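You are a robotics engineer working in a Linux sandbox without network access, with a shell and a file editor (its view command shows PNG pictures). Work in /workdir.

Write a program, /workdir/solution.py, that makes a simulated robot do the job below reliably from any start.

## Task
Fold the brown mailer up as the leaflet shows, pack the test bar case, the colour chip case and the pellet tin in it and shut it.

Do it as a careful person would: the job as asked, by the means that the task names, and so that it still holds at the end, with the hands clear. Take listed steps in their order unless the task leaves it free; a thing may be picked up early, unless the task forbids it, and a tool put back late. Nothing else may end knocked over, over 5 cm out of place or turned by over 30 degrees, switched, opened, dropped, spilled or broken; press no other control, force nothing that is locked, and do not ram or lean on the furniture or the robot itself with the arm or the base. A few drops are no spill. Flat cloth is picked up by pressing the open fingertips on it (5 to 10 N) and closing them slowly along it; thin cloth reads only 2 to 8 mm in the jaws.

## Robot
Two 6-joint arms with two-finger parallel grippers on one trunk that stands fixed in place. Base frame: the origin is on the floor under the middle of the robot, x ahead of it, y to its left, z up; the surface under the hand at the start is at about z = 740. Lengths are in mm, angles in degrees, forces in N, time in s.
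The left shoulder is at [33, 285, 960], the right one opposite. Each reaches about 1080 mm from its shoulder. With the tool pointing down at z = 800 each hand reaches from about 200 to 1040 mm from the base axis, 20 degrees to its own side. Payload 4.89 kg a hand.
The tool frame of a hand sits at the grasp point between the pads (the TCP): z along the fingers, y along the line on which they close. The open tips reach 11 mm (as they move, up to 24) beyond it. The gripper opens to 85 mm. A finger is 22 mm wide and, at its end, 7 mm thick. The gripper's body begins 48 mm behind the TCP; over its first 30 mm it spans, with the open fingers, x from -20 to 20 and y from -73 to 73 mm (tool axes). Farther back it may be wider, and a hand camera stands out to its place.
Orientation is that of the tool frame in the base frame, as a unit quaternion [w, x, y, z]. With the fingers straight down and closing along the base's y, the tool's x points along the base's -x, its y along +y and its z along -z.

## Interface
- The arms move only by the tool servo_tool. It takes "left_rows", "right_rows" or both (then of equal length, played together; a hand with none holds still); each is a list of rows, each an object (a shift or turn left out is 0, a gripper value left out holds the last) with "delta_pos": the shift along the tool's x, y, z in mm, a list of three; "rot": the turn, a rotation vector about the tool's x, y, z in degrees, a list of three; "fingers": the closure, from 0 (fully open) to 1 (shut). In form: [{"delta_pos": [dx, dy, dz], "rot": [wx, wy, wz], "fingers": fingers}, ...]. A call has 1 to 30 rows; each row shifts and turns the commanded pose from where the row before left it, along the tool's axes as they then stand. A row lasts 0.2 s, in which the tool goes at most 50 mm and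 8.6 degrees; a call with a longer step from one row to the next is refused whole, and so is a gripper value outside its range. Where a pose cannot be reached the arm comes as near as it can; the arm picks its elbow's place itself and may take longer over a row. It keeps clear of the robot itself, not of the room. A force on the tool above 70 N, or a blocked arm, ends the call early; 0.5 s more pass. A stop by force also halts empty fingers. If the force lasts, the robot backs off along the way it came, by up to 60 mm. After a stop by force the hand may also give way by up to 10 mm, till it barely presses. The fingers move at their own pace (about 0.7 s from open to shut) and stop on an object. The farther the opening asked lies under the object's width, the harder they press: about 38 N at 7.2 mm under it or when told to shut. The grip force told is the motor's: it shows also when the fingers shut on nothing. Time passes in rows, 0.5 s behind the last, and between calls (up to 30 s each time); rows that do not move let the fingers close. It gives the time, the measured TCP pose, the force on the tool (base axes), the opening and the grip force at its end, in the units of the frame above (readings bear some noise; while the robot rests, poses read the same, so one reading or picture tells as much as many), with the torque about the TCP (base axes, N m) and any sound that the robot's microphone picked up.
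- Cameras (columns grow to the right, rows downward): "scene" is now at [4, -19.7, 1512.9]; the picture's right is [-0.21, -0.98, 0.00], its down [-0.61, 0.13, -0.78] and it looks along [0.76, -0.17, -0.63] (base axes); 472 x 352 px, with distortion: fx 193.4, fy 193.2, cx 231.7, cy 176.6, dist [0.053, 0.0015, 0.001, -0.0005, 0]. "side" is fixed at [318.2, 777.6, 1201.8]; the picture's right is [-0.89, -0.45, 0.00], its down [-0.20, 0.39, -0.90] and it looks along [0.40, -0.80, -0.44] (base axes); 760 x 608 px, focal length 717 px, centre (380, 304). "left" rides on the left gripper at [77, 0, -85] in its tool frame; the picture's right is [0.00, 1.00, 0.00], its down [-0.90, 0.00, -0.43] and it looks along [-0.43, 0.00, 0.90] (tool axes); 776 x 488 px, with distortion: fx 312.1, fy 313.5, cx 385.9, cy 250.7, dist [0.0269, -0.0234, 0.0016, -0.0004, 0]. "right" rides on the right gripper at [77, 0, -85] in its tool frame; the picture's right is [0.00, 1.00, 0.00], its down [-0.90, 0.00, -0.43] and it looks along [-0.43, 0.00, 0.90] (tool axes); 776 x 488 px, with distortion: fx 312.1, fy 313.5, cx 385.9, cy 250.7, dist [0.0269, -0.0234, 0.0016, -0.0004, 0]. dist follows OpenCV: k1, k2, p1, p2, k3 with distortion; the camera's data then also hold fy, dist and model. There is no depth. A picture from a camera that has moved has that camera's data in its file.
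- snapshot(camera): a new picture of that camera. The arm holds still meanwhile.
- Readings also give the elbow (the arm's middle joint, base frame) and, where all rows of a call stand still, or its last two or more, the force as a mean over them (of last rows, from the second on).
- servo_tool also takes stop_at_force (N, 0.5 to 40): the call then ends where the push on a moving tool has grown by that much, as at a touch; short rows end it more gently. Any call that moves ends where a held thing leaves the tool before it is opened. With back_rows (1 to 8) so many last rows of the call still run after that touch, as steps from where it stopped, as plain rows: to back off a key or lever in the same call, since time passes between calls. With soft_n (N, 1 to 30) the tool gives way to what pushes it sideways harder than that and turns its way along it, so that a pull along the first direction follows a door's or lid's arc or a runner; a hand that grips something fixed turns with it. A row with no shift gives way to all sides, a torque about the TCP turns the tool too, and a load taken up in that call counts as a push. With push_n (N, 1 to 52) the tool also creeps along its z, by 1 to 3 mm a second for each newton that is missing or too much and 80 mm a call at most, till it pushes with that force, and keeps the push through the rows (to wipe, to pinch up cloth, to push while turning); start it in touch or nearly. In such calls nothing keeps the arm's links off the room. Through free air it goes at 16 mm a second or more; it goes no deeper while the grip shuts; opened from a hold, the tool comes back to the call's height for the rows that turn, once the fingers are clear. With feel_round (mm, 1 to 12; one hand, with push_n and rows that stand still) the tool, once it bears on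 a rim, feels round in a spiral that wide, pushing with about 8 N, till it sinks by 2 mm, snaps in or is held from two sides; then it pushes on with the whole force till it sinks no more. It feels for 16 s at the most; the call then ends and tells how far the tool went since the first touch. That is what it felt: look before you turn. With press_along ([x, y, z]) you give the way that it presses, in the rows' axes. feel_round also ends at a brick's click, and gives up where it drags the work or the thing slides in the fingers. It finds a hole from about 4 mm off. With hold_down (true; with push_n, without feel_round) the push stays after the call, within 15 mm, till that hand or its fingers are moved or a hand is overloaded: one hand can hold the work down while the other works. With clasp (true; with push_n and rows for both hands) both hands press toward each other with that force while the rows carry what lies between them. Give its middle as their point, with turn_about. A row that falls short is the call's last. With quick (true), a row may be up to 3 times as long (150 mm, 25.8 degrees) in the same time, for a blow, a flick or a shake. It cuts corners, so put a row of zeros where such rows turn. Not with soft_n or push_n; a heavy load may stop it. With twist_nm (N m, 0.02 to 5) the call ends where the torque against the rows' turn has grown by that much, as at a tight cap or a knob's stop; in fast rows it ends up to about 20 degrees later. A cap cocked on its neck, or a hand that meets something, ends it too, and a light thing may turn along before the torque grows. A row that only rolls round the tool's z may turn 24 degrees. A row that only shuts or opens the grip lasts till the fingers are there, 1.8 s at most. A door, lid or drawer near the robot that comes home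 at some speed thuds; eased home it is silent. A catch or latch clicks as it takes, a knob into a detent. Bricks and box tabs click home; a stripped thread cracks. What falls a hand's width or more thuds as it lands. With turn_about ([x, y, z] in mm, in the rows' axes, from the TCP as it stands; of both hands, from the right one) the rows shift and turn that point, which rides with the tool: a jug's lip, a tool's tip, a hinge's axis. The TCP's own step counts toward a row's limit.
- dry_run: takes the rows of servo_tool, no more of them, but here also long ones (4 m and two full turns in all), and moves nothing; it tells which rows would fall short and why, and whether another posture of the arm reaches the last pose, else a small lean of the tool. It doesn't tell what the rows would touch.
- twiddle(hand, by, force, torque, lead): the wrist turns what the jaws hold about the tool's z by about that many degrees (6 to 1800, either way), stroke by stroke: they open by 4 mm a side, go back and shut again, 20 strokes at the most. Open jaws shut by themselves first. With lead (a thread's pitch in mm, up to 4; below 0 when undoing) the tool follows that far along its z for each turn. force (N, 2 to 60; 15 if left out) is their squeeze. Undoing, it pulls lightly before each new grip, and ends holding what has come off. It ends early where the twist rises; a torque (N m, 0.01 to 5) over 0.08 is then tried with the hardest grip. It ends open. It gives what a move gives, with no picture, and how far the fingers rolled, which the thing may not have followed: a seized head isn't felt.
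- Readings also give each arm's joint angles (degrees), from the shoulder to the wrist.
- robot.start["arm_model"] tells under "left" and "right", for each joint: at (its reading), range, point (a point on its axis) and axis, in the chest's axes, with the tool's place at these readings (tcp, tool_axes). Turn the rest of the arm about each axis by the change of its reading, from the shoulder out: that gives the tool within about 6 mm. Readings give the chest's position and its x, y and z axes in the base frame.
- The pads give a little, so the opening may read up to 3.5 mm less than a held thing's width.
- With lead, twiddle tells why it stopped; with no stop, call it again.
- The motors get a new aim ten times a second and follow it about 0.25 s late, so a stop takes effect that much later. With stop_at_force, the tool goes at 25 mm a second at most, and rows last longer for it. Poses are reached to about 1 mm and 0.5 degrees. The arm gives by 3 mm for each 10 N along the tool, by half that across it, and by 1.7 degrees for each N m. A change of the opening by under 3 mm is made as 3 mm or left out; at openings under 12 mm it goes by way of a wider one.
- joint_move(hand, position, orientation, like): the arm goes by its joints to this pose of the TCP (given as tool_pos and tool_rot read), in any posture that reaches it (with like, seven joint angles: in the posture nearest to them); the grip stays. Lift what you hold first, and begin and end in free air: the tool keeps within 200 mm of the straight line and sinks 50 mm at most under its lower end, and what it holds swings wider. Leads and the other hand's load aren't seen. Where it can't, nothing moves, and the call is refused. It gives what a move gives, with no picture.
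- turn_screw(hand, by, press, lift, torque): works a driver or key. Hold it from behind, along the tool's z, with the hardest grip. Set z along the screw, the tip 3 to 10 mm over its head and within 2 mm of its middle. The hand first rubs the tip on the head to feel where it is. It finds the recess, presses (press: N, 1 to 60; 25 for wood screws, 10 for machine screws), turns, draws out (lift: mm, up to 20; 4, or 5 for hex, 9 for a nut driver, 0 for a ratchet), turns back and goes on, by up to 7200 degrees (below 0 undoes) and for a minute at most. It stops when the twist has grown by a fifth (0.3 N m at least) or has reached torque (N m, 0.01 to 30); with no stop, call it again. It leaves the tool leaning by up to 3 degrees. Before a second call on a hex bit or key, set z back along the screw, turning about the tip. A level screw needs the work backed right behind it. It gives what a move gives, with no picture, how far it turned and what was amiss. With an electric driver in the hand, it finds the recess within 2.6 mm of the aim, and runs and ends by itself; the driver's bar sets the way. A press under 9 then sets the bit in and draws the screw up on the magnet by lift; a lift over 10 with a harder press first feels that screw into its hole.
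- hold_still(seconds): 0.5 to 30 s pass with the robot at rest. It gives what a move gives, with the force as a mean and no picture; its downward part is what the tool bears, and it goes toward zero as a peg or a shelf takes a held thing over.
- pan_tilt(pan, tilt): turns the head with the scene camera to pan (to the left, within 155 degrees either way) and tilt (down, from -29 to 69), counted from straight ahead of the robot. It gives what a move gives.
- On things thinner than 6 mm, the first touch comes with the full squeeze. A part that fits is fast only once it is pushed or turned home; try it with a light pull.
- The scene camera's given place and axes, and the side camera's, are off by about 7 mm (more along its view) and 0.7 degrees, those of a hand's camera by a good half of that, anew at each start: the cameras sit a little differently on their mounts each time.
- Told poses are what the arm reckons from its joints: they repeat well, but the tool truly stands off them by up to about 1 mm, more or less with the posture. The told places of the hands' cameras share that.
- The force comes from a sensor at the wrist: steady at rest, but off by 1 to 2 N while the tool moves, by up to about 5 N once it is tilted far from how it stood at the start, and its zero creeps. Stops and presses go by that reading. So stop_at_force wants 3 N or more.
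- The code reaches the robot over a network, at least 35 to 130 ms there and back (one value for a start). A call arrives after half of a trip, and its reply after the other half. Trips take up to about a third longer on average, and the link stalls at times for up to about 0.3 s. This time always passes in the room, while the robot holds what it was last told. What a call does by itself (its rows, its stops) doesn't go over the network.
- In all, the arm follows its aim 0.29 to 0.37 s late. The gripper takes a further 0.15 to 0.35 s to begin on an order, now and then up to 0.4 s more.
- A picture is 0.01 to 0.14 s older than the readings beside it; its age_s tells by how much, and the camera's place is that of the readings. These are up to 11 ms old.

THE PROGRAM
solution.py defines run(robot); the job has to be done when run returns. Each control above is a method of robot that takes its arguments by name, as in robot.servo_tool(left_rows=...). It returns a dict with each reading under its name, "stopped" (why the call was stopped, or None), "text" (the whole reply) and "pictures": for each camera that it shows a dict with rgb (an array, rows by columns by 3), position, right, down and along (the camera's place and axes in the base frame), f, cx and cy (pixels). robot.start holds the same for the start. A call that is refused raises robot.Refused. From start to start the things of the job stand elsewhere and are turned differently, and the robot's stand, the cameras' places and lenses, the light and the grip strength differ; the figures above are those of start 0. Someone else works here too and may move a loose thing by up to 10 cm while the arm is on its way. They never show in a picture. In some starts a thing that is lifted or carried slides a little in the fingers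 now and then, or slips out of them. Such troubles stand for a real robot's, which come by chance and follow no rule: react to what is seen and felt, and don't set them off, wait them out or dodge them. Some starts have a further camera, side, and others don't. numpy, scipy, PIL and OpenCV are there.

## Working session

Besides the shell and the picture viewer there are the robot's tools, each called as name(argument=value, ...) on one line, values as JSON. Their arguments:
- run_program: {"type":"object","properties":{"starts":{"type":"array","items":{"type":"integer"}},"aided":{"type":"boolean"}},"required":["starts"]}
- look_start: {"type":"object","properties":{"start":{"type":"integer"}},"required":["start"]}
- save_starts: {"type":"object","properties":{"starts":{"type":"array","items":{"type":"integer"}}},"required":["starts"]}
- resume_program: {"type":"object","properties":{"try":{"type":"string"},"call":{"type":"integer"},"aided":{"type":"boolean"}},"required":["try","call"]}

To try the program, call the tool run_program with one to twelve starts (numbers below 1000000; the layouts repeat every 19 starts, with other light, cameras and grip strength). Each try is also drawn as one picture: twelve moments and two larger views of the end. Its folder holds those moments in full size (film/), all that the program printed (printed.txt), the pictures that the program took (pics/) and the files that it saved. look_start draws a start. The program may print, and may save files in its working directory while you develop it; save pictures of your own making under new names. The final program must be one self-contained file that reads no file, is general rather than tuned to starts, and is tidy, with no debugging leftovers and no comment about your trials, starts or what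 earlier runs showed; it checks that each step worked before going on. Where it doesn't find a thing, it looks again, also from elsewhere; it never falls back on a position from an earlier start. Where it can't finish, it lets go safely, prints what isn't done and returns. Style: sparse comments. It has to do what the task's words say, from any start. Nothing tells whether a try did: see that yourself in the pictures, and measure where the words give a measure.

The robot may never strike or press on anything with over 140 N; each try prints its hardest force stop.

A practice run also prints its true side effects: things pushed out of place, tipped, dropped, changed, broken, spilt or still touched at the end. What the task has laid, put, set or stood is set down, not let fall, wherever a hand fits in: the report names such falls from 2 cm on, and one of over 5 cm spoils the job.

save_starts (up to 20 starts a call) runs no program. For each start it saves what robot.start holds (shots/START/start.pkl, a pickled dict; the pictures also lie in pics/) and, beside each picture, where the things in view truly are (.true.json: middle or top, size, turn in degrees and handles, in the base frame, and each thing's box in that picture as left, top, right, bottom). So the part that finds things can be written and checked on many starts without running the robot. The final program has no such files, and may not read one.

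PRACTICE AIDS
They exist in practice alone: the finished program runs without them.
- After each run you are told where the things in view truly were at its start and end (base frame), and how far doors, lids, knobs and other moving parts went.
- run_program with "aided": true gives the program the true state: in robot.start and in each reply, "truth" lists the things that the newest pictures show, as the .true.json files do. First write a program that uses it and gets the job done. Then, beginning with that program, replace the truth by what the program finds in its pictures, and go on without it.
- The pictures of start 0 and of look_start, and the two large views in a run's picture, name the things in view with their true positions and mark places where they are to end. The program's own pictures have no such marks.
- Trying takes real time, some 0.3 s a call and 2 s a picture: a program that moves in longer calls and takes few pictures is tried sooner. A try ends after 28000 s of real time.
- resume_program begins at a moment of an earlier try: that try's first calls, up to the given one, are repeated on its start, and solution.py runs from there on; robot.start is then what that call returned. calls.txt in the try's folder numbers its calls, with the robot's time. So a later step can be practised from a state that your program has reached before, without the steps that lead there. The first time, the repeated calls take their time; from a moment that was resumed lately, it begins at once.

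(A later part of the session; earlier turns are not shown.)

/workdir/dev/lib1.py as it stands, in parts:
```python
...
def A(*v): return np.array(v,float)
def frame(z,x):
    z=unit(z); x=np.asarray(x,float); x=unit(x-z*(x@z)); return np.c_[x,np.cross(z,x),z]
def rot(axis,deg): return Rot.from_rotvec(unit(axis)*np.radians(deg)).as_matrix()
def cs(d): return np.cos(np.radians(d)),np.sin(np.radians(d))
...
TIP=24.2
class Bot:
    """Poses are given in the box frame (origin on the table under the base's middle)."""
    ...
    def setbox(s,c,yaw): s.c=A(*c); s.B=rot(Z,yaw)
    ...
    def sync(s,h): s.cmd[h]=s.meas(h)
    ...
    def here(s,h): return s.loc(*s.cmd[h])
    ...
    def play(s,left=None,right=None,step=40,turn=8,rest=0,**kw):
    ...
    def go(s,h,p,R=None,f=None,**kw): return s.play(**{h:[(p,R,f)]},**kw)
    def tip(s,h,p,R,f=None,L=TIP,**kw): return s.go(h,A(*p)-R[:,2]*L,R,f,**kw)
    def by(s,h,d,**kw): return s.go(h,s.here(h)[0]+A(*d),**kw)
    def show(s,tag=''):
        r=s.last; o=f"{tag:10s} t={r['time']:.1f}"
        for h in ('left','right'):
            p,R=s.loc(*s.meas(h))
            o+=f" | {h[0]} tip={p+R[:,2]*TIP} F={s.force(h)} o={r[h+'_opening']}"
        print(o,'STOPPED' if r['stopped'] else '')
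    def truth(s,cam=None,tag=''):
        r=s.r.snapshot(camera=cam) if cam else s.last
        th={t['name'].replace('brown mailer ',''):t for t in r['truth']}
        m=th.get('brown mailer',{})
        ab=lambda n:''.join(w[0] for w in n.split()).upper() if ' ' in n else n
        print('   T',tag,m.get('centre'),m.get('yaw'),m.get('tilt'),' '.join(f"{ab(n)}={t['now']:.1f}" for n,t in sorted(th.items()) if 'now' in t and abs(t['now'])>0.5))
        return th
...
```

run_program(starts=[0], aided=true)

```text
start 0: the program ran to its end; ended at 56 s after 34 calls; force stops 0; side effects: none; picture: runs/007_start0/film.png
truly, at the start (base frame, mm): brown mailer middle [683.0, -95.0, 741.0], turned -75.0 degrees; test bar case middle [701.0, 358.0, 749.0], turned 173.0 degrees; brown mailer inside top [687.0, -94.0, 743.0], turned -75.0 degrees; colour chip case middle [714.0, 210.0, 748.0], turned 110.0 degrees; pellet tin middle [647.0, -422.0, 749.0], turned -138.0 degrees; brown mailer right front ear middle [631.0, -234.0, 741.0], turned to -0.0 degrees (shut 90.0, open 0.0); brown mailer right inner wall middle [736.0, -287.0, 741.0], turned to 0.0 degrees (shut 90.0, open 0.0); brown mailer right wall top middle [727.0, -254.0, 741.0], turned to 0.0 degrees (shut 90.0, open 0.0); brown mailer right outer wall middle [718.0, -221.0, 741.0], turned to -0.0 degrees (shut 90.0, open 0.0); brown mailer front wall middle [598.0, -119.0, 741.0], turned to 0.0 degrees (shut 90.0, open 0.0); brown mailer left inner wall middle [630.0, 97.0, 741.0], turned to 0.0 degrees (shut 90.0, open 0.0); brown mailer right back ear middle [798.0, -188.0, 741.0], turned to 0.0 degrees (shut 90.0, open 0.0); brown mailer left wall top middle [639.0, 64.0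, 741.0], turned to 0.0 degrees (shut 90.0, open 0.0); brown mailer left front ear middle [568.0, -3.0, 741.0], turned to -0.0 degrees (shut 90.0, open 0.0); brown mailer left outer wall middle [648.0, 30.0, 741.0], turned to -0.0 degrees (shut 90.0, open 0.0); brown mailer left back ear middle [735.0, 43.0, 741.0], turned to 0.0 degrees (shut 90.0, open 0.0)
truly, at the end (base frame, mm): brown mailer middle [683.0, -95.0, 741.0], turned -75.0 degrees; test bar case middle [701.0, 358.0, 749.0], turned 173.0 degrees; brown mailer inside top [687.0, -94.0, 743.0], turned -75.0 degrees; colour chip case middle [714.0, 210.0, 748.0], turned 110.0 degrees; pellet tin middle [647.0, -422.0, 749.0], turned -138.0 degrees; brown mailer right inner wall middle [736.0, -287.0, 741.0], turned to 0.0 degrees (shut 90.0, open 0.0); brown mailer right wall top middle [727.0, -254.0, 741.0], turned to 0.0 degrees (shut 90.0, open 0.0); brown mailer right outer wall middle [718.0, -221.0, 741.0], turned to -0.0 degrees (shut 90.0, open 0.0); brown mailer right back ear middle [798.0, -188.0, 741.0], turned to 0.0 degrees (shut 90.0, open 0.0); brown mailer right front ear middle [631.0, -234.0, 741.0], turned to -0.0 degrees (shut 90.0, open 0.0); brown mailer right lid wing middle [881.0, -155.0, 741.0], turned to 0.0 degrees (shut 90.0, open 0.0); brown mailer left inner wall middle [630.0, 97.0, 741.0], turned to 0.0 degrees (shut 90.0, open 0.0); brown mailer back wall middle [768.0, -72.0, 741.0], turned to -0.0 degrees (shut 90.0, open 0.0); brown mailer front wall middle [598.0, -119.0, 741.0], turned to 0.0 degrees (shut 90.0, open 0.0); brown mailer left wall top middle [639.0, 64.0, 741.0], turned to 0.0 degrees (shut 90.0, open 0.0); brown mailer lid middle [851.0, -49.0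, 741.0], turned to -0.0 degrees (shut 90.0, open 0.0)
truly, parts that move: brown mailer right front ear turns from 90 (shut) to 0 (open) degrees: -0 at the start, -0 to -0 on the way, -0 at the end; brown mailer right inner wall turns from 90 (shut) to 0 (open) degrees: 0 at the start, 0 to 0 on the way, 0 at the end; brown mailer right wall top turns from 90 (shut) to 0 (open) degrees: 0 at the start, 0 to 0 on the way, 0 at the end; brown mailer right outer wall turns from 90 (shut) to 0 (open) degrees: -0 at the start, -0 to -0 on the way, -0 at the end; brown mailer front wall turns from 90 (shut) to 0 (open) degrees: 0 at the start, 0 to 0 on the way, 0 at the end; brown mailer left inner wall turns from 90 (shut) to 0 (open) degrees: 0 at the start, 0 to 0 on the way, 0 at the end; brown mailer right back ear turns from 90 (shut) to 0 (open) degrees: 0 at the start, 0 to 0 on the way, 0 at the end; brown mailer left wall top turns from 90 (shut) to 0 (open) degrees: 0 at the start, 0 to 0 on the way, 0 at the end
   T  [683.0, -95.0, 741.0] -75.0 0 
   T  [683.0, -95.0, 741.0] -75.0 0 
   T  [683.0, -95.0, 741.0] -75.0 0 
tilt 0     t=17.9 | l tip=[599.7 300.1 276.5] F=[-0.2 -0.6  0.2] o=85.1 | r tip=[ 800.2 -419.5   -0.3] F=[-0.5  0.2  1.6] o=0.0 STOPPED
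tilt 5     t=22.8 | l tip=[599.7 300.1 276.5] F=[ 0.6 -0.4  0.1] o=85.1 | r tip=[ 800.2 -420.2    0.1] F=[0.2 0.2 1.1] o=0.0 STOPPED
tilt 10    t=27.7 | l tip=[599.7 300.1 276.5] F=[ 0.1 -0.5  0.3] o=85.1 | r tip=[ 799.5 -419.7    0.4] F=[0.  0.4 1.3] o=0.0 STOPPED
tilt 15    t=32.5 | l tip=[599.7 300.1 276.5] F=[ 0.1 -0.4 -0.1] o=85.1 | r tip=[ 800.2 -420.2    0.6] F=[-0.7  0.9  1.8] o=0.0 STOPPED
tilt 20    t=37.3 | l tip=[599.7 300.1 276.5] F=[ 0.2 -0.4  0.5] o=85.1 | r tip=[ 800.1 -420.7    1.1] F=[-1.3  0.8  1.4] o=0.0 STOPPED
tilt 30    t=42.1 | l tip=[599.7 300.1 276.5] F=[ 0.1 -0.1  0.1] o=85.1 | r tip=[ 800.4 -419.1    1.8] F=[-1.3 -0.6  1.4] o=0.0 STOPPED
tilt 40    t=46.9 | l tip=[599.7 300.1 276.5] F=[ 0.2 -0.4  0.2] o=85.1 | r tip=[ 799.9 -420.2    2.8] F=[-2.   0.3  1.2] o=0.0 STOPPED
tilt 50    t=51.5 | l tip=[599.7 300.1 276.5] F=[ 0.  -0.6  0.1] o=85.1 | r tip=[ 799.3 -420.1    4.1] F=[-2.3  0.2  2.1] o=0.0 STOPPED
tilt 60    t=55.2 | l tip=[599.7 300.1 276.5] F=[-0.1 -0.3  0.1] o=85.1 | r tip=[ 800.4 -420.1   10. ] F=[-3.2  0.1  1.3] o=0.0 STOPPED
44.36194944381714
```

```bash
cd /workdir; D=$(ls -d runs/* | tail -1); ls $D/pics; python3 - $D <<'E'
import sys,glob
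from PIL import Image
fs=sorted(glob.glob(sys.argv[1]+'/pics/*left.png'))[1:]
W=Image.new('RGB',(1500,750))
for i,f in enumerate(fs):
    W.paste(Image.open(f).crop((288,20,488,320)).rotate(180).resize((500,750),Image.LANCZOS).point(lambda v:min(255,int(255*(v/255)**0.5))),(i*500,0))
W.save('tmp/a.png')
E
```

```text
000_left.json
000_left.png
000_right.json
000_right.png
000_scene.json
000_scene.png
000_side.json
000_side.png
002_left.json
002_left.png
005_left.json
005_left.png
007_left.json
007_left.png
```

View /workdir/tmp/a.png

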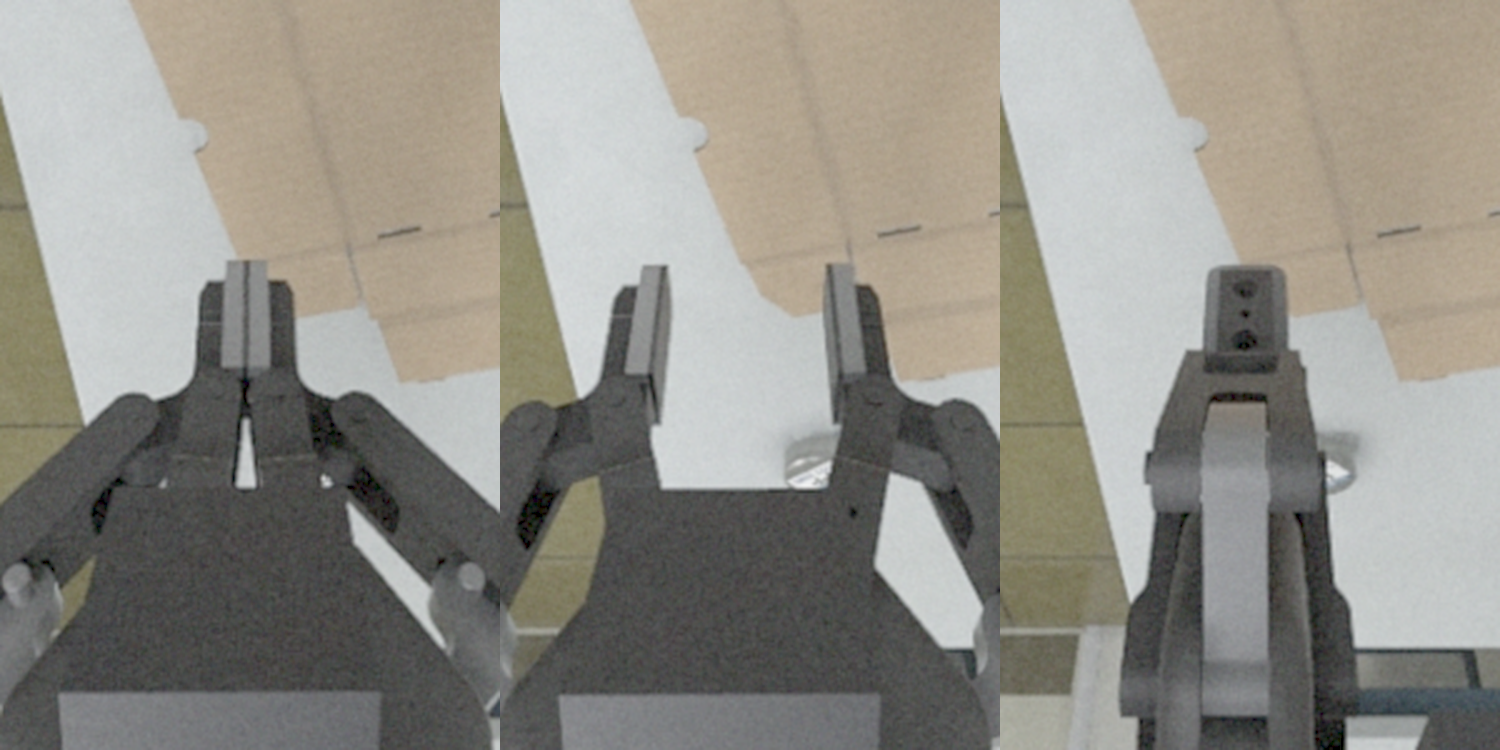

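```bash
cd /workdir; cat >> dev/lib1.py <<'E'
    def hold(s,h,n):
        s.last=s.r.servo_tool(**{h+'_rows':[{}]*3},push_n=n,hold_down=True,press_along=(s.cmd[h][1].T@-Z).tolist()); s.sync(h)
_log=open('log.txt','w')
_print=print
def print(*a): _print(*a,file=_log,flush=True)
E
cat > dev/e3.py <<'E'
def run(robot):
    b=Bot(robot); t0=time.time()
    b.setbox([683,-95,740],-74.6)
    RL=rot(Y,-30)@frame(-Z,-X); RR=rot(X,10)@frame(-Z,X)
    off=RR@A(0,42.5,11.3)   # outer finger's inner tip edge from the TCP
    print(RR,off)
    b.play(left=[(A(-30,20,60)-RL[:,2]*TIP,RL,0.5)],right=[(A(40,-126,60)-off,RR,0)]); b.show('above')
    b.tip('left',[-30,20,14],RL); b.tip('left',[-30,20,-5],RL,step=2,stop_at_force=4); b.show('touch')
    b.hold('left',25); b.show('press')
    b.go('right',A(40,-126,7)-off); b.show('down'); b.go('right',A(40,-126,-4)-off,step=1,stop_at_force=3); b.show('table')
    print(b.here('right')[0]+off)
    b.by('right',[0,0,0.5],rest=2); b.show('up')
    b.by('right',[0,15,0],step=1,stop_at_force=3); b.show('edge'); b.truth('side')
    print(b.here('right')[0]+off)
    b.by('right',[0,1.0,0],rest=2); b.show('edge')
    p0=b.here('right')[0]
    for a in (3,6,10,15,20,30,40,50,60):
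        c,s=cs(a)
        b.go('right',p0+A(0,63*(1-c),63*s),step=3,rest=2); b.show(f'a{a}'); b.truth()
    b.truth('side')
    b.by('right',[0,-20,0],step=5); b.truth('side')
    print(time.time()-t0)
E
cat dev/lib1.py dev/e3.py > solution.py
cat > L <<'E'
#!/bin/bash
D=$(ls -d /workdir/runs/* | tail -1); echo $D; cat $D/log.txt; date
E
chmod +x L
```

```text
(no output)
```

run_program(starts=[0], aided=true)

```text
start 0: the program ran to its end; ended at 35 s after 22 calls; force stops 0; side effects: parcel is still touched; picture: runs/008_start0/film.png
truly, at the start (base frame, mm): brown mailer middle [683.0, -95.0, 741.0], turned -75.0 degrees; test bar case middle [701.0, 358.0, 749.0], turned 173.0 degrees; brown mailer inside top [687.0, -94.0, 743.0], turned -75.0 degrees; colour chip case middle [714.0, 210.0, 748.0], turned 110.0 degrees; pellet tin middle [647.0, -422.0, 749.0], turned -138.0 degrees; brown mailer right front ear middle [631.0, -234.0, 741.0], turned to -0.0 degrees (shut 90.0, open 0.0); brown mailer right inner wall middle [736.0, -287.0, 741.0], turned to 0.0 degrees (shut 90.0, open 0.0); brown mailer right wall top middle [727.0, -254.0, 741.0], turned to 0.0 degrees (shut 90.0, open 0.0); brown mailer right outer wall middle [718.0, -221.0, 741.0], turned to -0.0 degrees (shut 90.0, open 0.0); brown mailer front wall middle [598.0, -119.0, 741.0], turned to 0.0 degrees (shut 90.0, open 0.0); brown mailer left inner wall middle [630.0, 97.0, 741.0], turned to 0.0 degrees (shut 90.0, open 0.0); brown mailer right back ear middle [798.0, -188.0, 741.0], turned to 0.0 degrees (shut 90.0, open 0.0); brown mailer left wall top middle [639.0, 64.0, 741.0], turned to 0.0 degrees (shut 90.0, open 0.0); brown mailer left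 front ear middle [568.0, -3.0, 741.0], turned to -0.0 degrees (shut 90.0, open 0.0); brown mailer left outer wall middle [648.0, 30.0, 741.0], turned to -0.0 degrees (shut 90.0, open 0.0); brown mailer left back ear middle [735.0, 43.0, 741.0], turned to 0.0 degrees (shut 90.0, open 0.0)
truly, at the end (base frame, mm): brown mailer middle [683.0, -95.0, 741.0], turned -75.0 degrees; test bar case middle [701.0, 358.0, 749.0], turned 173.0 degrees; brown mailer inside top [687.0, -94.0, 743.0], turned -75.0 degrees; colour chip case middle [714.0, 210.0, 748.0], turned 110.0 degrees; pellet tin middle [647.0, -422.0, 749.0], turned -138.0 degrees; brown mailer back wall middle [768.0, -72.0, 741.0], turned to 0.0 degrees (shut 90.0, open 0.0); brown mailer front wall middle [599.0, -119.0, 742.0], turned to 0.9 degrees (shut 90.0, open 0.0); brown mailer left outer wall middle [649.0, 30.0, 741.0], turned to 0.0 degrees (shut 90.0, open 0.0); brown mailer left back ear middle [735.0, 43.0, 742.0], turned to 0.0 degrees (shut 90.0, open 0.0); brown mailer right front ear middle [632.0, -234.0, 742.0], turned to -0.0 degrees (shut 90.0, open 0.0); brown mailer left wall top middle [639.0, 64.0, 742.0], turned to -0.0 degrees (shut 90.0, open 0.0); brown mailer right outer wall middle [718.0, -221.0, 741.0], turned to 0.0 degrees (shut 90.0, open 0.0); brown mailer left front ear middle [568.0, -3.0, 742.0], turned to 0.0 degrees (shut 90.0, open 0.0); brown mailer right wall top middle [727.0, -254.0, 742.0], turned to -0.0 degrees (shut 90.0, open 0.0); brown mailer left inner wall middle [630.0, 97.0, 742.0], turned to -0.0 degrees (shut 90.0, open 0.0); brown mailer lid middle [851.0, -49.0, 742.0], turned to -0.0 degrees (shut 90.0, open 0.0)
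truly, parts that move: brown mailer right front ear turns from 90 (shut) to 0 (open) degrees: -0 at the start, -0 to -0 on the way, -0 at the end; brown mailer right inner wall turns from 90 (shut) to 0 (open) degrees: 0 at the start, 0 to 0 on the way, 0 at the end; brown mailer right wall top turns from 90 (shut) to 0 (open) degrees: 0 at the start, 0 to 0 on the way, -0 at the end; brown mailer right outer wall turns from 90 (shut) to 0 (open) degrees: -0 at the start, -0 to -0 on the way, 0 at the end; brown mailer front wall turns from 90 (shut) to 0 (open) degrees: 0 at the start, 0 to 3 on the way, 0.9 at the end; brown mailer left inner wall turns from 90 (shut) to 0 (open) degrees: 0 at the start, 0 to 0 on the way, -0 at the end; brown mailer right back ear turns from 90 (shut) to 0 (open) degrees: 0 at the start, 0 to 0 on the way, 0 at the end; brown mailer left wall top turns from 90 (shut) to 0 (open) degrees: 0 at the start, 0 to 0 on the way, -0 at the end
```

```bash
cd /workdir; ./L
```

```text
/workdir/runs/008_start0
[[ 1.   0.   0. ]
 [ 0.  -1.   0.2]
 [ 0.  -0.2 -1. ]] [  0.  -39.9 -18.5]
above      t=3.6 | l tip=[-30.1  20.   60. ] F=[-0.9 -0.6 -1.4] o=42.5 | r tip=[ 39.6 -82.4  54.7] F=[-0.6 -0.   0.1] o=85.1 
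touch      t=6.8 | l tip=[-30.1  20.4   6.5] F=[-0.3 -1.  -0.2] o=42.5 | r tip=[ 39.6 -82.5  54.7] F=[-0.4 -0.3  0.1] o=85.1 STOPPED
press      t=8.2 | l tip=[-30.   20.9   5.9] F=[-2.7 -3.3 15.4] o=43.6 | r tip=[ 39.5 -82.9  55.1] F=[-0.6 -0.3  0.1] o=85.1 
down       t=9.3 | l tip=[-29.9  20.8   5.8] F=[-1.8 -2.8 24.2] o=44.0 | r tip=[ 39.1 -82.5   2.3] F=[-1.2  0.3  0. ] o=85.1 
table      t=12.0 | l tip=[-29.9  20.8   5.8] F=[-2.  -3.2 24.2] o=44.0 | r tip=[ 39.3 -83.   -4.7] F=[-0.8 -0.1  0.7] o=85.1 STOPPED
[  39.3 -127.     0.6]
up         t=13.3 | l tip=[-29.9  20.8   5.8] F=[-1.9 -3.3 24.4] o=44.0 | r tip=[ 39.3 -82.9  -4.5] F=[-0.9  0.   0.7] o=85.1 
edge       t=16.1 | l tip=[-29.9  20.8   5.9] F=[-1.9 -3.4 24.4] o=44.0 | r tip=[ 39.  -74.7  -4.5] F=[-1.  -0.5 -0.1] o=85.1 STOPPED
   T  [683.0, -95.0, 741.0] -75.0 0 
[  39.  -118.8    0.8]
edge       t=17.6 | l tip=[-29.8  20.8   5.9] F=[-1.9 -3.2 24.4] o=44.0 | r tip=[ 39.2 -74.3  -4.7] F=[-1.8 -1.9  0. ] o=85.1 
a3         t=19.1 | l tip=[-29.8  20.8   5.9] F=[-1.8 -3.2 24.4] o=44.0 | r tip=[ 39.4 -74.3  -1.2] F=[-2.3 -2.7 -1.1] o=85.1 
   T  [683.0, -95.0, 741.0] -75.0 0 FW=3.0
a6         t=20.7 | l tip=[-29.8  20.8   5.9] F=[-1.8 -3.3 24.4] o=44.0 | r tip=[ 39.  -73.4   1.9] F=[-0.7 -0.2 -0.3] o=85.1 
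   T  [683.0, -95.0, 741.0] -75.0 0 FW=0.9
a10        t=22.2 | l tip=[-29.8  20.8   5.9] F=[-1.8 -3.2 24.4] o=44.0 | r tip=[ 39.4 -72.7   6.3] F=[-0.6 -0.2 -0.5] o=85.1 
   T  [683.0, -95.0, 741.0] -75.0 0 FW=0.9
a15        t=23.8 | l tip=[-29.8  20.8   5.9] F=[-1.8 -3.2 24.4] o=44.0 | r tip=[ 39.2 -71.2  11.2] F=[-0.5 -0.1 -0.3] o=85.1 
   T  [683.0, -95.0, 741.0] -75.0 0 FW=0.9
a20        t=25.4 | l tip=[-29.8  20.8   5.9] F=[-1.8 -3.2 24.4] o=44.0 | r tip=[ 39.9 -69.8  16.6] F=[-0.8 -0.5 -0.2] o=85.1 
   T  [683.0, -95.0, 741.0] -75.0 0 FW=0.9
a30        t=27.3 | l tip=[-29.8  20.8   5.9] F=[-1.7 -3.2 24.4] o=44.0 | r tip=[ 39.  -64.8  26.7] F=[-0.5 -0.4 -0.3] o=85.1 
   T  [683.0, -95.0, 741.0] -75.0 0 FW=0.9
a40        t=29.2 | l tip=[-29.8  20.8   5.9] F=[-1.7 -3.2 24.4] o=44.0 | r tip=[ 39.1 -58.6  35.5] F=[-0.7 -0.3 -0.1] o=85.1 
   T  [683.0, -95.0, 741.0] -75.0 0 FW=0.9
a50        t=31.2 | l tip=[-29.8  20.8   5.9] F=[-1.7 -3.2 24.4] o=44.0 | r tip=[ 39.2 -51.1  43. ] F=[-0.6  0.2 -1.1] o=85.1 
   T  [683.0, -95.0, 741.0] -75.0 0 FW=0.9
a60        t=33.2 | l tip=[-29.8  20.8   5.9] F=[-1.8 -3.2 24.4] o=44.0 | r tip=[ 38.9 -42.   49.2] F=[-0.6 -0.6 -0.3] o=85.1 
   T  [683.0, -95.0, 741.0] -75.0 0 FW=0.9
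   T  [683.0, -95.0, 741.0] -75.0 0 FW=0.9
   T  [683.0, -95.0, 741.0] -75.0 0 FW=0.9
35.76531171798706
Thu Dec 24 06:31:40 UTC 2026
```

```bash
cd /workdir; cat > dev/e3.py <<'E'
def run(robot):
    b=Bot(robot); t0=time.time()
    b.setbox([683,-95,740],-74.6)
    RL=rot(Y,-30)@frame(-Z,-X); RR=rot(X,8)@frame(-Z,X)
    off=RR@A(0,42.5,11.3)   # outer finger's inner tip edge from the TCP
    b.play(left=[(A(-30,25,60)-RL[:,2]*TIP,RL,0.5)],right=[(A(40,-126,60)-off,RR,0)]); b.show('above')
    b.tip('left',[-30,25,14],RL); b.tip('left',[-30,25,-5],RL,step=2,stop_at_force=4); b.show('touch')
    b.hold('left',30); b.show('press')
    b.go('right',A(40,-126,7)-off); b.show('down'); b.go('right',A(40,-126,-4)-off,step=1,stop_at_force=3); b.show('table')
    print(b.here('right')[0]+off)
    b.by('right',[0,15,0],step=1,stop_at_force=4); b.show('edge')
    print(b.here('right')[0]+off)
    b.by('right',[0,3.5,0],rest=2); b.show('edge')
    p0=b.here('right')[0]
    for a in (3,6,10,15,20,25):
        c,s=cs(a)
        b.go('right',p0+A(0,63*(1-c),63*s),step=2,rest=2); b.show(f'a{a}'); b.truth()
    b.truth('side')
    b.by('right',[0,-15,0],step=5); b.truth('side')
    b.by('right',[0,0,50]); b.truth()
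    # closed fingers from below
    def pose(a,r=50):
        c,s=cs(a); R=rot(X,max(10,50-a*0.5))@frame(-Z,X)
        return A(40,-56.5-r*c-6*s,1.3+r*s-6*c),R
    p,R=pose(15); b.tip('right',p+A(0,-40,40),R,1); b.tip('right',A(40,-135,5),R); b.tip('right',p,R); b.truth()
    for top in (30,45,60,75,90,105,120):
        way=[]
        for a in np.arange(15,top+1,7.5):
            p,R=pose(a); way.append((p-R[:,2]*TIP,R))
        b.play(right=way,rest=2); b.show(f'to {top}'); b.truth()
        b.play(right=way[::-1],rest=2); b.truth(tag='back')
    b.truth('side')
    print(time.time()-t0)
E
cat dev/lib1.py dev/e3.py > solution.py
```

```text
(no output)
```

run_program(starts=[0], aided=true)

```text
start 0: the program ran to its end; ended at 75 s after 36 calls; force stops 0; side effects: parcel is still touched; picture: runs/009_start0/film.png
truly, at the start (base frame, mm): brown mailer middle [683.0, -95.0, 741.0], turned -75.0 degrees; test bar case middle [701.0, 358.0, 749.0], turned 173.0 degrees; brown mailer inside top [687.0, -94.0, 743.0], turned -75.0 degrees; colour chip case middle [714.0, 210.0, 748.0], turned 110.0 degrees; pellet tin middle [647.0, -422.0, 749.0], turned -138.0 degrees; brown mailer right front ear middle [631.0, -234.0, 741.0], turned to -0.0 degrees (shut 90.0, open 0.0); brown mailer right inner wall middle [736.0, -287.0, 741.0], turned to 0.0 degrees (shut 90.0, open 0.0); brown mailer right wall top middle [727.0, -254.0, 741.0], turned to 0.0 degrees (shut 90.0, open 0.0); brown mailer right outer wall middle [718.0, -221.0, 741.0], turned to -0.0 degrees (shut 90.0, open 0.0); brown mailer front wall middle [598.0, -119.0, 741.0], turned to 0.0 degrees (shut 90.0, open 0.0); brown mailer left inner wall middle [630.0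, 97.0, 741.0], turned to 0.0 degrees (shut 90.0, open 0.0); brown mailer right back ear middle [798.0, -188.0, 741.0], turned to 0.0 degrees (shut 90.0, open 0.0); brown mailer left wall top middle [639.0, 64.0, 741.0], turned to 0.0 degrees (shut 90.0, open 0.0); brown mailer left front ear middle [568.0, -3.0, 741.0], turned to -0.0 degrees (shut 90.0, open 0.0); brown mailer left outer wall middle [648.0, 30.0, 741.0], turned to -0.0 degrees (shut 90.0, open 0.0); brown mailer left back ear middle [735.0, 43.0, 741.0], turned to 0.0 degrees (shut 90.0, open 0.0)
truly, at the end (base frame, mm): brown mailer middle [685.0, -96.0, 741.0], turned -74.0 degrees; test bar case middle [701.0, 358.0, 749.0], turned 173.0 degrees; brown mailer inside top [688.0, -95.0, 743.0], turned -74.0 degrees; colour chip case middle [714.0, 210.0, 748.0], turned 110.0 degrees; pellet tin middle [647.0, -422.0, 749.0], turned -138.0 degrees; brown mailer front wall middle [600.0, -119.0, 742.0], turned to 0.0 degrees (shut 90.0, open 0.0); brown mailer back wall middle [769.0, -72.0, 741.0], turned to 0.0 degrees (shut 90.0, open 0.0); brown mailer right front ear middle [633.0, -235.0, 742.0], turned to -0.0 degrees (shut 90.0, open 0.0); brown mailer left outer wall middle [649.0, 29.0, 742.0], turned to 0.0 degrees (shut 90.0, open 0.0); brown mailer left back ear middle [736.0, 43.0, 742.0], turned to 0.0 degrees (shut 90.0, open 0.0); brown mailer left wall top middle [640.0, 63.0, 742.0], turned to -0.0 degrees (shut 90.0, open 0.0); brown mailer left front ear middle [569.0, -4.0, 742.0], turned to 0.0 degrees (shut 90.0, open 0.0); brown mailer right outer wall middle [720.0, -221.0, 742.0], turned to 0.1 degrees (shut 90.0, open 0.0); brown mailer lid middle [853.0, -49.0, 742.0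], turned to -0.0 degrees (shut 90.0, open 0.0); brown mailer left inner wall middle [631.0, 96.0, 742.0], turned to -0.0 degrees (shut 90.0, open 0.0); brown mailer left lid wing middle [823.0, 58.0, 741.0], turned to 0.0 degrees (shut 90.0, open 0.0)
truly, parts that move: brown mailer right front ear turns from 90 (shut) to 0 (open) degrees: -0 at the start, -0 to -0 on the way, -0 at the end; brown mailer right inner wall turns from 90 (shut) to 0 (open) degrees: 0 at the start, 0 to 0 on the way, 0 at the end; brown mailer right wall top turns from 90 (shut) to 0 (open) degrees: 0 at the start, 0 to 0 on the way, -0 at the end; brown mailer right outer wall turns from 90 (shut) to 0 (open) degrees: -0 at the start, -0 to 0.1 on the way, 0.1 at the end; brown mailer front wall turns from 90 (shut) to 0 (open) degrees: 0 at the start, 0 to 13.3 on the way, 0 at the end; brown mailer left inner wall turns from 90 (shut) to 0 (open) degrees: 0 at the start, 0 to 0 on the way, -0 at the end; brown mailer right back ear turns from 90 (shut) to 0 (open) degrees: 0 at the start, 0 to 0 on the way, 0 at the end; brown mailer left wall top turns from 90 (shut) to 0 (open) degrees: 0 at the start, 0 to 0 on the way, -0 at the end
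```

```bash
cd /workdir; ./L
```

```text
/workdir/runs/009_start0
above      t=3.7 | l tip=[-30.2  25.3  60. ] F=[-0.7 -0.9 -1.3] o=42.5 | r tip=[ 39.7 -82.1  53. ] F=[-0.8 -0.1  0.1] o=85.1 
touch      t=6.7 | l tip=[-30.3  25.5   6.5] F=[-0.9 -0.6 -0.5] o=42.5 | r tip=[ 40.  -82.3  53.1] F=[-0.5 -0.5  0.1] o=85.1 STOPPED
press      t=8.1 | l tip=[-30.2  26.1   6. ] F=[-4.6 -3.3 17.1] o=44.0 | r tip=[ 39.6 -82.3  53.4] F=[-0.6 -0.2  0.2] o=85.1 
down       t=9.4 | l tip=[-30.2  25.9   5.9] F=[-6.  -3.7 29.5] o=44.4 | r tip=[ 39.6 -82.5   0.9] F=[-1.1  0.   0.2] o=85.1 
table      t=12.0 | l tip=[-30.1  25.9   5.9] F=[-5.5 -3.9 30.1] o=44.4 | r tip=[ 40.  -82.   -6.3] F=[-0.9  0.1  0.7] o=85.1 STOPPED
[  40.  -125.9    0.6]
edge       t=14.8 | l tip=[-30.1  25.9   5.9] F=[-5.8 -3.8 29.7] o=44.4 | r tip=[ 39.7 -74.8  -6.2] F=[-0.7 -0.5 -0.4] o=85.1 STOPPED
[  39.7 -118.8    0.7]
edge       t=16.2 | l tip=[-30.   26.1   5.9] F=[-5.3 -2.9 29.6] o=44.4 | r tip=[ 40.  -74.   -6.9] F=[ 0.6 -8.7  0.3] o=85.1 
a3         t=17.7 | l tip=[-30.   26.2   5.9] F=[-5.1 -2.7 29.8] o=44.4 | r tip=[ 40.  -73.6  -4.3] F=[ 1.6 -8.8 -0.8] o=85.6 
   T  [684.0, -95.0, 741.0] -74.0 0 FW=2.1
a6         t=19.3 | l tip=[-30.   26.2   5.9] F=[-5.  -2.6 29.8] o=44.4 | r tip=[ 40.2 -73.3  -0.9] F=[ 1.4 -8.6 -1.3] o=85.1 
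   T  [684.0, -95.0, 741.0] -74.0 0 FW=5.4
a10        t=21.0 | l tip=[-30.   26.4   5.9] F=[-4.9 -2.5 29.8] o=44.4 | r tip=[ 40.4 -72.4   2.9] F=[ 1.8 -7.8 -2. ] o=85.1 
   T  [684.0, -95.0, 741.0] -74.0 0 FW=9.1
a15        t=22.8 | l tip=[-30.   26.4   5.9] F=[-4.8 -2.4 29.8] o=44.4 | r tip=[ 40.1 -71.5   8.1] F=[ 1.6 -7.2 -2.6] o=85.1 
   T  [684.0, -95.0, 741.0] -74.0 0 FW=13.3
a20        t=24.5 | l tip=[-29.9  26.5   5.9] F=[-5.2 -3.1 30.1] o=44.4 | r tip=[ 39.9 -67.2  15.2] F=[ 0.1 -0.1 -0.5] o=85.1 
   T  [684.0, -95.0, 741.0] -74.0 0 
a25        t=27.2 | l tip=[-29.9  26.6   5.9] F=[-5.4 -3.3 30.2] o=44.4 | r tip=[ 39.7 -65.   19.5] F=[-0.5 -0.1 -0.1] o=85.1 
   T  [684.0, -95.0, 741.0] -74.0 0 
   T  [684.0, -95.0, 741.0] -74.0 0 
   T  [684.0, -95.0, 741.0] -74.0 0 
   T  [684.0, -95.0, 741.0] -74.0 0 
   T  [684.0, -95.0, 741.0] -74.0 0 
to 30      t=35.5 | l tip=[-29.7  26.9   5.3] F=[-5.2 -3.1 30. ] o=44.4 | r tip=[  40.1 -102.3   20.7] F=[-1.5 -0.4 -1.5] o=0.0 
   T  [684.0, -95.0, 741.0] -74.0 0 
   T back [684.0, -95.0, 741.0] -74.0 0 
to 45      t=39.4 | l tip=[-29.6  26.9   5.3] F=[-5.1 -3.1 30.1] o=44.4 | r tip=[ 40.3 -95.5  32.1] F=[-1.2 -0.8 -1.1] o=0.0 
   T  [684.0, -95.0, 741.0] -74.0 0 
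   T back [684.0, -96.0, 741.0] -74.0 0 
to 60      t=44.1 | l tip=[-29.6  26.8   5.4] F=[-5.  -3.1 30.1] o=44.4 | r tip=[ 40.1 -86.7  41.2] F=[-1.1 -0.1 -0.9] o=0.0 
   T  [684.0, -96.0, 741.0] -74.0 0 
   T back [684.0, -96.0, 741.0] -74.0 0 
to 75      t=49.6 | l tip=[-29.5  26.8   5.4] F=[-4.7 -3.2 30.1] o=44.4 | r tip=[ 39.9 -74.9  47.8] F=[-1.  -0.  -0.6] o=0.0 
   T  [684.0, -96.0, 741.0] -74.0 0 
   T back [684.0, -96.0, 741.0] -74.0 0 
to 90      t=55.9 | l tip=[-29.4  26.7   5.4] F=[-4.6 -3.3 30.1] o=44.4 | r tip=[ 39.9 -61.9  51. ] F=[-0.4 -0.2 -0.2] o=0.0 
   T  [684.0, -96.0, 741.0] -74.0 0 
   T back [684.0, -96.0, 741.0] -74.0 0 
to 105     t=63.0 | l tip=[-29.4  26.7   5.4] F=[-4.4 -3.2 30.1] o=44.4 | r tip=[ 40.  -49.2  51. ] F=[-1.1  0.1  0.1] o=0.0 
   T  [684.0, -96.0, 741.0] -74.0 0 
   T back [684.0, -96.0, 741.0] -74.0 0 
to 120     t=70.9 | l tip=[-29.3  26.8   5.4] F=[-4.2 -3.1 30.1] o=44.4 | r tip=[ 40.1 -36.5  47.5] F=[-1.3 -0.1 -0.6] o=0.0 
   T  [684.0, -96.0, 741.0] -74.0 0 
   T back [685.0, -96.0, 741.0] -74.0 0 
   T  [685.0, -96.0, 741.0] -74.0 0 
91.44591021537781
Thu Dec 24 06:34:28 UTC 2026
```

```bash
cd /workdir; pip list 2>/dev/null | head -40; cat > dev/e5.py <<'E'
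def run(robot):
    b=Bot(robot); t0=time.time()
    b.setbox([683,-95,740],-74.6)
    RL=rot(Y,-30)@frame(-Z,-X); R0=frame(-Z,X); RR=rot(X,6)@R0
    E=A(0,42.5,11.3)   # outer finger's inner tip edge from the TCP
    off=RR@E
    b.play(left=[(A(-45,25,60)-RL[:,2]*TIP,RL,0.5)],right=[(A(40,-126,60)-off,RR,0)]); b.show('above')
    b.tip('left',[-45,25,14],RL); b.tip('left',[-45,25,-5],RL,step=2,stop_at_force=4); b.show('touch')
    b.hold('left',30); b.show('press')
    b.go('right',A(40,-126,7)-off); b.go('right',A(40,-126,-4)-off,step=1,stop_at_force=3); b.show('table')
    b.by('right',[0,15,0],step=1,stop_at_force=4); b.show('edge')
    e0=b.here('right')[0]+off; print(e0)
    def at(a,tilt,roll,deep=3.5,dz=0):
        c,s=cs(a); R=rot(Y,roll)@rot(X,tilt)@R0
        return e0+A(0,63*(1-c)+deep,63*s+dz)-R@E,R
    b.play(right=[at(0,6,0),at(2,6,0),at(4,6,0),at(6,6,4),at(7,6,8),at(8,6,12),at(8,6,16),at(8,6,20),at(8,6,24)],rest=2); b.show('rolled'); b.truth()
    b.play(right=[at(9,t,24) for t in (10,15,20,25,30,35,40)],rest=2); b.show('tilted'); b.truth('side')
    for d in (8,13,18):
        b.play(right=[at(9,40,24,d)],step=2,rest=2); b.show(f'deep {d}'); b.truth()
    b.truth('side'); b.truth('right')
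    print(time.time()-t0)
E
cat dev/lib1.py dev/e5.py > solution.py
```

```text
(no output)
```

run_program(starts=[0], aided=true)

```text
start 0: the program ran to its end; ended at 25 s after 15 calls; force stops 0; side effects: parcel is still touched; parcel front is still touched; picture: runs/010_start0/film.png
truly, at the start (base frame, mm): brown mailer middle [683.0, -95.0, 741.0], turned -75.0 degrees; test bar case middle [701.0, 358.0, 749.0], turned 173.0 degrees; brown mailer inside top [687.0, -94.0, 743.0], turned -75.0 degrees; colour chip case middle [714.0, 210.0, 748.0], turned 110.0 degrees; pellet tin middle [647.0, -422.0, 749.0], turned -138.0 degrees; brown mailer right front ear middle [631.0, -234.0, 741.0], turned to -0.0 degrees (shut 90.0, open 0.0); brown mailer right inner wall middle [736.0, -287.0, 741.0], turned to 0.0 degrees (shut 90.0, open 0.0); brown mailer right wall top middle [727.0, -254.0, 741.0], turned to 0.0 degrees (shut 90.0, open 0.0); brown mailer right outer wall middle [718.0, -221.0, 741.0], turned to -0.0 degrees (shut 90.0, open 0.0); brown mailer front wall middle [598.0, -119.0, 741.0], turned to 0.0 degrees (shut 90.0, open 0.0); brown mailer left inner wall middle [630.0, 97.0, 741.0], turned to 0.0 degrees (shut 90.0, open 0.0); brown mailer right back ear middle [798.0, -188.0, 741.0], turned to 0.0 degrees (shut 90.0, open 0.0); brown mailer left wall top middle [639.0, 64.0, 741.0], turned to 0.0 degrees (shut 90.0, open 0.0); brown mailer left front ear middle [568.0, -3.0, 741.0], turned to -0.0 degrees (shut 90.0, open 0.0); brown mailer left outer wall middle [648.0, 30.0, 741.0], turned to -0.0 degrees (shut 90.0, open 0.0); brown mailer left back ear middle [735.0, 43.0, 741.0], turned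 to 0.0 degrees (shut 90.0, open 0.0)
truly, at the end (base frame, mm): brown mailer middle [683.0, -95.0, 741.0], turned -75.0 degrees; test bar case middle [701.0, 358.0, 749.0], turned 173.0 degrees; brown mailer inside top [687.0, -94.0, 743.0], turned -75.0 degrees; colour chip case middle [714.0, 210.0, 748.0], turned 110.0 degrees; pellet tin middle [647.0, -422.0, 749.0], turned -138.0 degrees; brown mailer front wall middle [599.0, -119.0, 741.0], turned to 0.0 degrees (shut 90.0, open 0.0); brown mailer right front ear middle [632.0, -234.0, 742.0], turned to -0.0 degrees (shut 90.0, open 0.0); brown mailer left outer wall middle [649.0, 30.0, 741.0], turned to 0.0 degrees (shut 90.0, open 0.0); brown mailer back wall middle [768.0, -72.0, 741.0], turned to 0.0 degrees (shut 90.0, open 0.0); brown mailer left back ear middle [735.0, 43.0, 742.0], turned to 0.0 degrees (shut 90.0, open 0.0); brown mailer left wall top middle [639.0, 63.0, 742.0], turned to -0.0 degrees (shut 90.0, open 0.0); brown mailer right outer wall middle [718.0, -221.0, 741.0], turned to 0.0 degrees (shut 90.0, open 0.0); brown mailer left front ear middle [568.0, -3.0, 741.0], turned to 0.0 degrees (shut 90.0, open 0.0); brown mailer right wall top middle [727.0, -254.0, 742.0], turned to -0.0 degrees (shut 90.0, open 0.0); brown mailer left inner wall middle [630.0, 97.0, 742.0], turned to -0.0 degrees (shut 90.0, open 0.0); brown mailer left lid wing middle [822.0, 57.0, 742.0], turned to 0.0 degrees (shut 90.0, open 0.0)
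truly, parts that move: brown mailer right front ear turns from 90 (shut) to 0 (open) degrees: -0 at the start, -0 to -0 on the way, -0 at the end; brown mailer right inner wall turns from 90 (shut) to 0 (open) degrees: 0 at the start, 0 to 0 on the way, 0 at the end; brown mailer right wall top turns from 90 (shut) to 0 (open) degrees: 0 at the start, 0 to 0 on the way, -0 at the end; brown mailer right outer wall turns from 90 (shut) to 0 (open) degrees: -0 at the start, -0 to -0 on the way, 0 at the end; brown mailer front wall turns from 90 (shut) to 0 (open) degrees: 0 at the start, 0 to 0 on the way, 0 at the end; brown mailer left inner wall turns from 90 (shut) to 0 (open) degrees: 0 at the start, 0 to 0 on the way, -0 at the end; brown mailer right back ear turns from 90 (shut) to 0 (open) degrees: 0 at the start, 0 to 0 on the way, 0 at the end; brown mailer left wall top turns from 90 (shut) to 0 (open) degrees: 0 at the start, 0 to 0 on the way, -0 at the end
```

```bash
cd /workdir; ./L
```

```text
/workdir/runs/010_start0
above      t=3.6 | l tip=[-45.4  24.8  59.8] F=[-0.9 -0.7 -1.4] o=42.5 | r tip=[ 39.5 -83.2  51.5] F=[-0.5  0.1  0. ] o=85.1 
touch      t=6.7 | l tip=[-45.2  25.4   6.7] F=[-0.1 -0.7  0. ] o=42.5 | r tip=[ 39.8 -83.3  51.5] F=[-0.4  0.2  0.1] o=85.1 STOPPED
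press      t=8.1 | l tip=[-45.3  25.9   6.1] F=[-3.1 -3.5 17.5] o=44.0 | r tip=[ 39.5 -83.7  52. ] F=[-0.4  0.   0.1] o=85.1 
table      t=12.5 | l tip=[-45.1  25.9   6. ] F=[-5.1 -3.8 30.5] o=44.4 | r tip=[ 39.5 -84.1  -8.5] F=[-0.5  0.8  1.8] o=85.1 STOPPED
edge       t=14.0 | l tip=[-45.1  26.    6. ] F=[-4.8 -3.9 30.3] o=44.4 | r tip=[ 39.  -82.   -8.4] F=[0.2 1.1 1.3] o=85.1 STOPPED
[  39.1 -125.6    0. ]
rolled     t=16.9 | l tip=[-45.1  26.    6. ] F=[-5.1 -3.8 30.7] o=44.4 | r tip=[ 36.  -77.7   1.3] F=[-0.8 -0.9  0.9] o=85.1 
   T  [683.0, -95.0, 741.0] -75.0 0 
tilted     t=19.5 | l tip=[-45.1  26.    6. ] F=[-4.8 -3.8 30.7] o=44.4 | r tip=[ 46.8 -80.1  26.3] F=[-1.7 -1.5  0.4] o=85.1 
   T  [683.0, -95.0, 741.0] -75.0 0 
deep 8     t=21.3 | l tip=[-45.1  26.    6. ] F=[-4.8 -3.8 30.7] o=44.4 | r tip=[ 46.5 -75.2  25.4] F=[-1.9 -1.6 -0.2] o=85.1 
   T  [683.0, -95.0, 741.0] -75.0 0 
deep 13    t=23.1 | l tip=[-45.   25.9   6. ] F=[-4.7 -3.7 30.7] o=44.4 | r tip=[ 46.4 -70.7  26.1] F=[-1.2 -2.6  0.6] o=85.1 
   T  [683.0, -95.0, 741.0] -75.0 0 
deep 18    t=24.8 | l tip=[-45.   25.9   6. ] F=[-4.6 -3.7 30.6] o=44.4 | r tip=[ 46.9 -65.6  26. ] F=[-0.9 -2.6  0.7] o=85.1 
   T  [683.0, -95.0, 741.0] -75.0 0 
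   T  [683.0, -95.0, 741.0] -75.0 0 
   T  [683.0, -95.0, 741.0] -75.0 0 
31.16127586364746
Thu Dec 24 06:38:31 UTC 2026
```

run_program(starts=[0], aided=true)

```text
start 0: the program ran to its end; ended at 56 s after 28 calls; force stops 0; side effects: parcel is still touched; picture: runs/011_start0/film.png
truly, at the start (base frame, mm): brown mailer middle [683.0, -95.0, 741.0], turned -75.0 degrees; test bar case middle [701.0, 358.0, 749.0], turned 173.0 degrees; brown mailer inside top [687.0, -94.0, 743.0], turned -75.0 degrees; colour chip case middle [714.0, 210.0, 748.0], turned 110.0 degrees; pellet tin middle [647.0, -422.0, 749.0], turned -138.0 degrees; brown mailer right front ear middle [631.0, -234.0, 741.0], turned to -0.0 degrees (shut 90.0, open 0.0); brown mailer right inner wall middle [736.0, -287.0, 741.0], turned to 0.0 degrees (shut 90.0, open 0.0); brown mailer right wall top middle [727.0, -254.0, 741.0], turned to 0.0 degrees (shut 90.0, open 0.0); brown mailer right outer wall middle [718.0, -221.0, 741.0], turned to -0.0 degrees (shut 90.0, open 0.0); brown mailer front wall middle [598.0, -119.0, 741.0], turned to 0.0 degrees (shut 90.0, open 0.0); brown mailer left inner wall middle [630.0, 97.0, 741.0], turned to 0.0 degrees (shut 90.0, open 0.0); brown mailer right back ear middle [798.0, -188.0, 741.0], turned to 0.0 degrees (shut 90.0, open 0.0); brown mailer left wall top middle [639.0, 64.0, 741.0], turned to 0.0 degrees (shut 90.0, open 0.0); brown mailer left front ear middle [568.0, -3.0, 741.0], turned to -0.0 degrees (shut 90.0, open 0.0); brown mailer left outer wall middle [648.0, 30.0, 741.0], turned to -0.0 degrees (shut 90.0, open 0.0); brown mailer left back ear middle [735.0, 43.0, 741.0], turned to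 0.0 degrees (shut 90.0, open 0.0)
truly, at the end (base frame, mm): brown mailer middle [693.0, -92.0, 741.0], turned -71.0 degrees; test bar case middle [701.0, 358.0, 749.0], turned 173.0 degrees; brown mailer inside top [697.0, -91.0, 743.0], turned -71.0 degrees; colour chip case middle [714.0, 210.0, 748.0], turned 110.0 degrees; pellet tin middle [647.0, -422.0, 749.0], turned -138.0 degrees; brown mailer front wall middle [610.0, -120.0, 742.0], turned to 1.1 degrees (shut 90.0, open 0.0); brown mailer left outer wall middle [651.0, 31.0, 742.0], turned to 0.4 degrees (shut 90.0, open 0.0); brown mailer right front ear middle [650.0, -233.0, 742.0], turned to -0.0 degrees (shut 90.0, open 0.0); brown mailer back wall middle [777.0, -64.0, 742.0], turned to 0.1 degrees (shut 90.0, open 0.0); brown mailer left back ear middle [737.0, 49.0, 742.0], turned to 0.3 degrees (shut 90.0, open 0.0); brown mailer left wall top middle [640.0, 64.0, 742.0], turned to -0.0 degrees (shut 90.0, open 0.0); brown mailer left front ear middle [573.0, -6.0, 742.0], turned to 0.0 degrees (shut 90.0, open 0.0); brown mailer left inner wall middle [629.0, 97.0, 742.0], turned to -0.0 degrees (shut 90.0, open 0.0); brown mailer right outer wall middle [735.0, -215.0, 742.0], turned to 0.6 degrees (shut 90.0, open 0.0); brown mailer left lid wing middle [823.0, 68.0, 742.0], turned to 0.0 degrees (shut 90.0, open 0.0); brown mailer lid middle [858.0, -36.0, 742.0], turned to -0.1 degrees (shut 90.0, open 0.0)
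truly, parts that move: brown mailer right front ear turns from 90 (shut) to 0 (open) degrees: -0 at the start, -0 to -0 on the way, -0 at the end; brown mailer right inner wall turns from 90 (shut) to 0 (open) degrees: 0 at the start, 0 to 0 on the way, 0 at the end; brown mailer right wall top turns from 90 (shut) to 0 (open) degrees: 0 at the start, 0 to 0 on the way, -0 at the end; brown mailer right outer wall turns from 90 (shut) to 0 (open) degrees: -0 at the start, -0 to 0.6 on the way, 0.6 at the end; brown mailer front wall turns from 90 (shut) to 0 (open) degrees: 0 at the start, 0 to 6.5 on the way, 1.1 at the end; brown mailer left inner wall turns from 90 (shut) to 0 (open) degrees: 0 at the start, 0 to 0 on the way, -0 at the end; brown mailer right back ear turns from 90 (shut) to 0 (open) degrees: 0 at the start, 0 to 0 on the way, 0 at the end; brown mailer left wall top turns from 90 (shut) to 0 (open) degrees: 0 at the start, 0 to 0 on the way, -0 at the end
```

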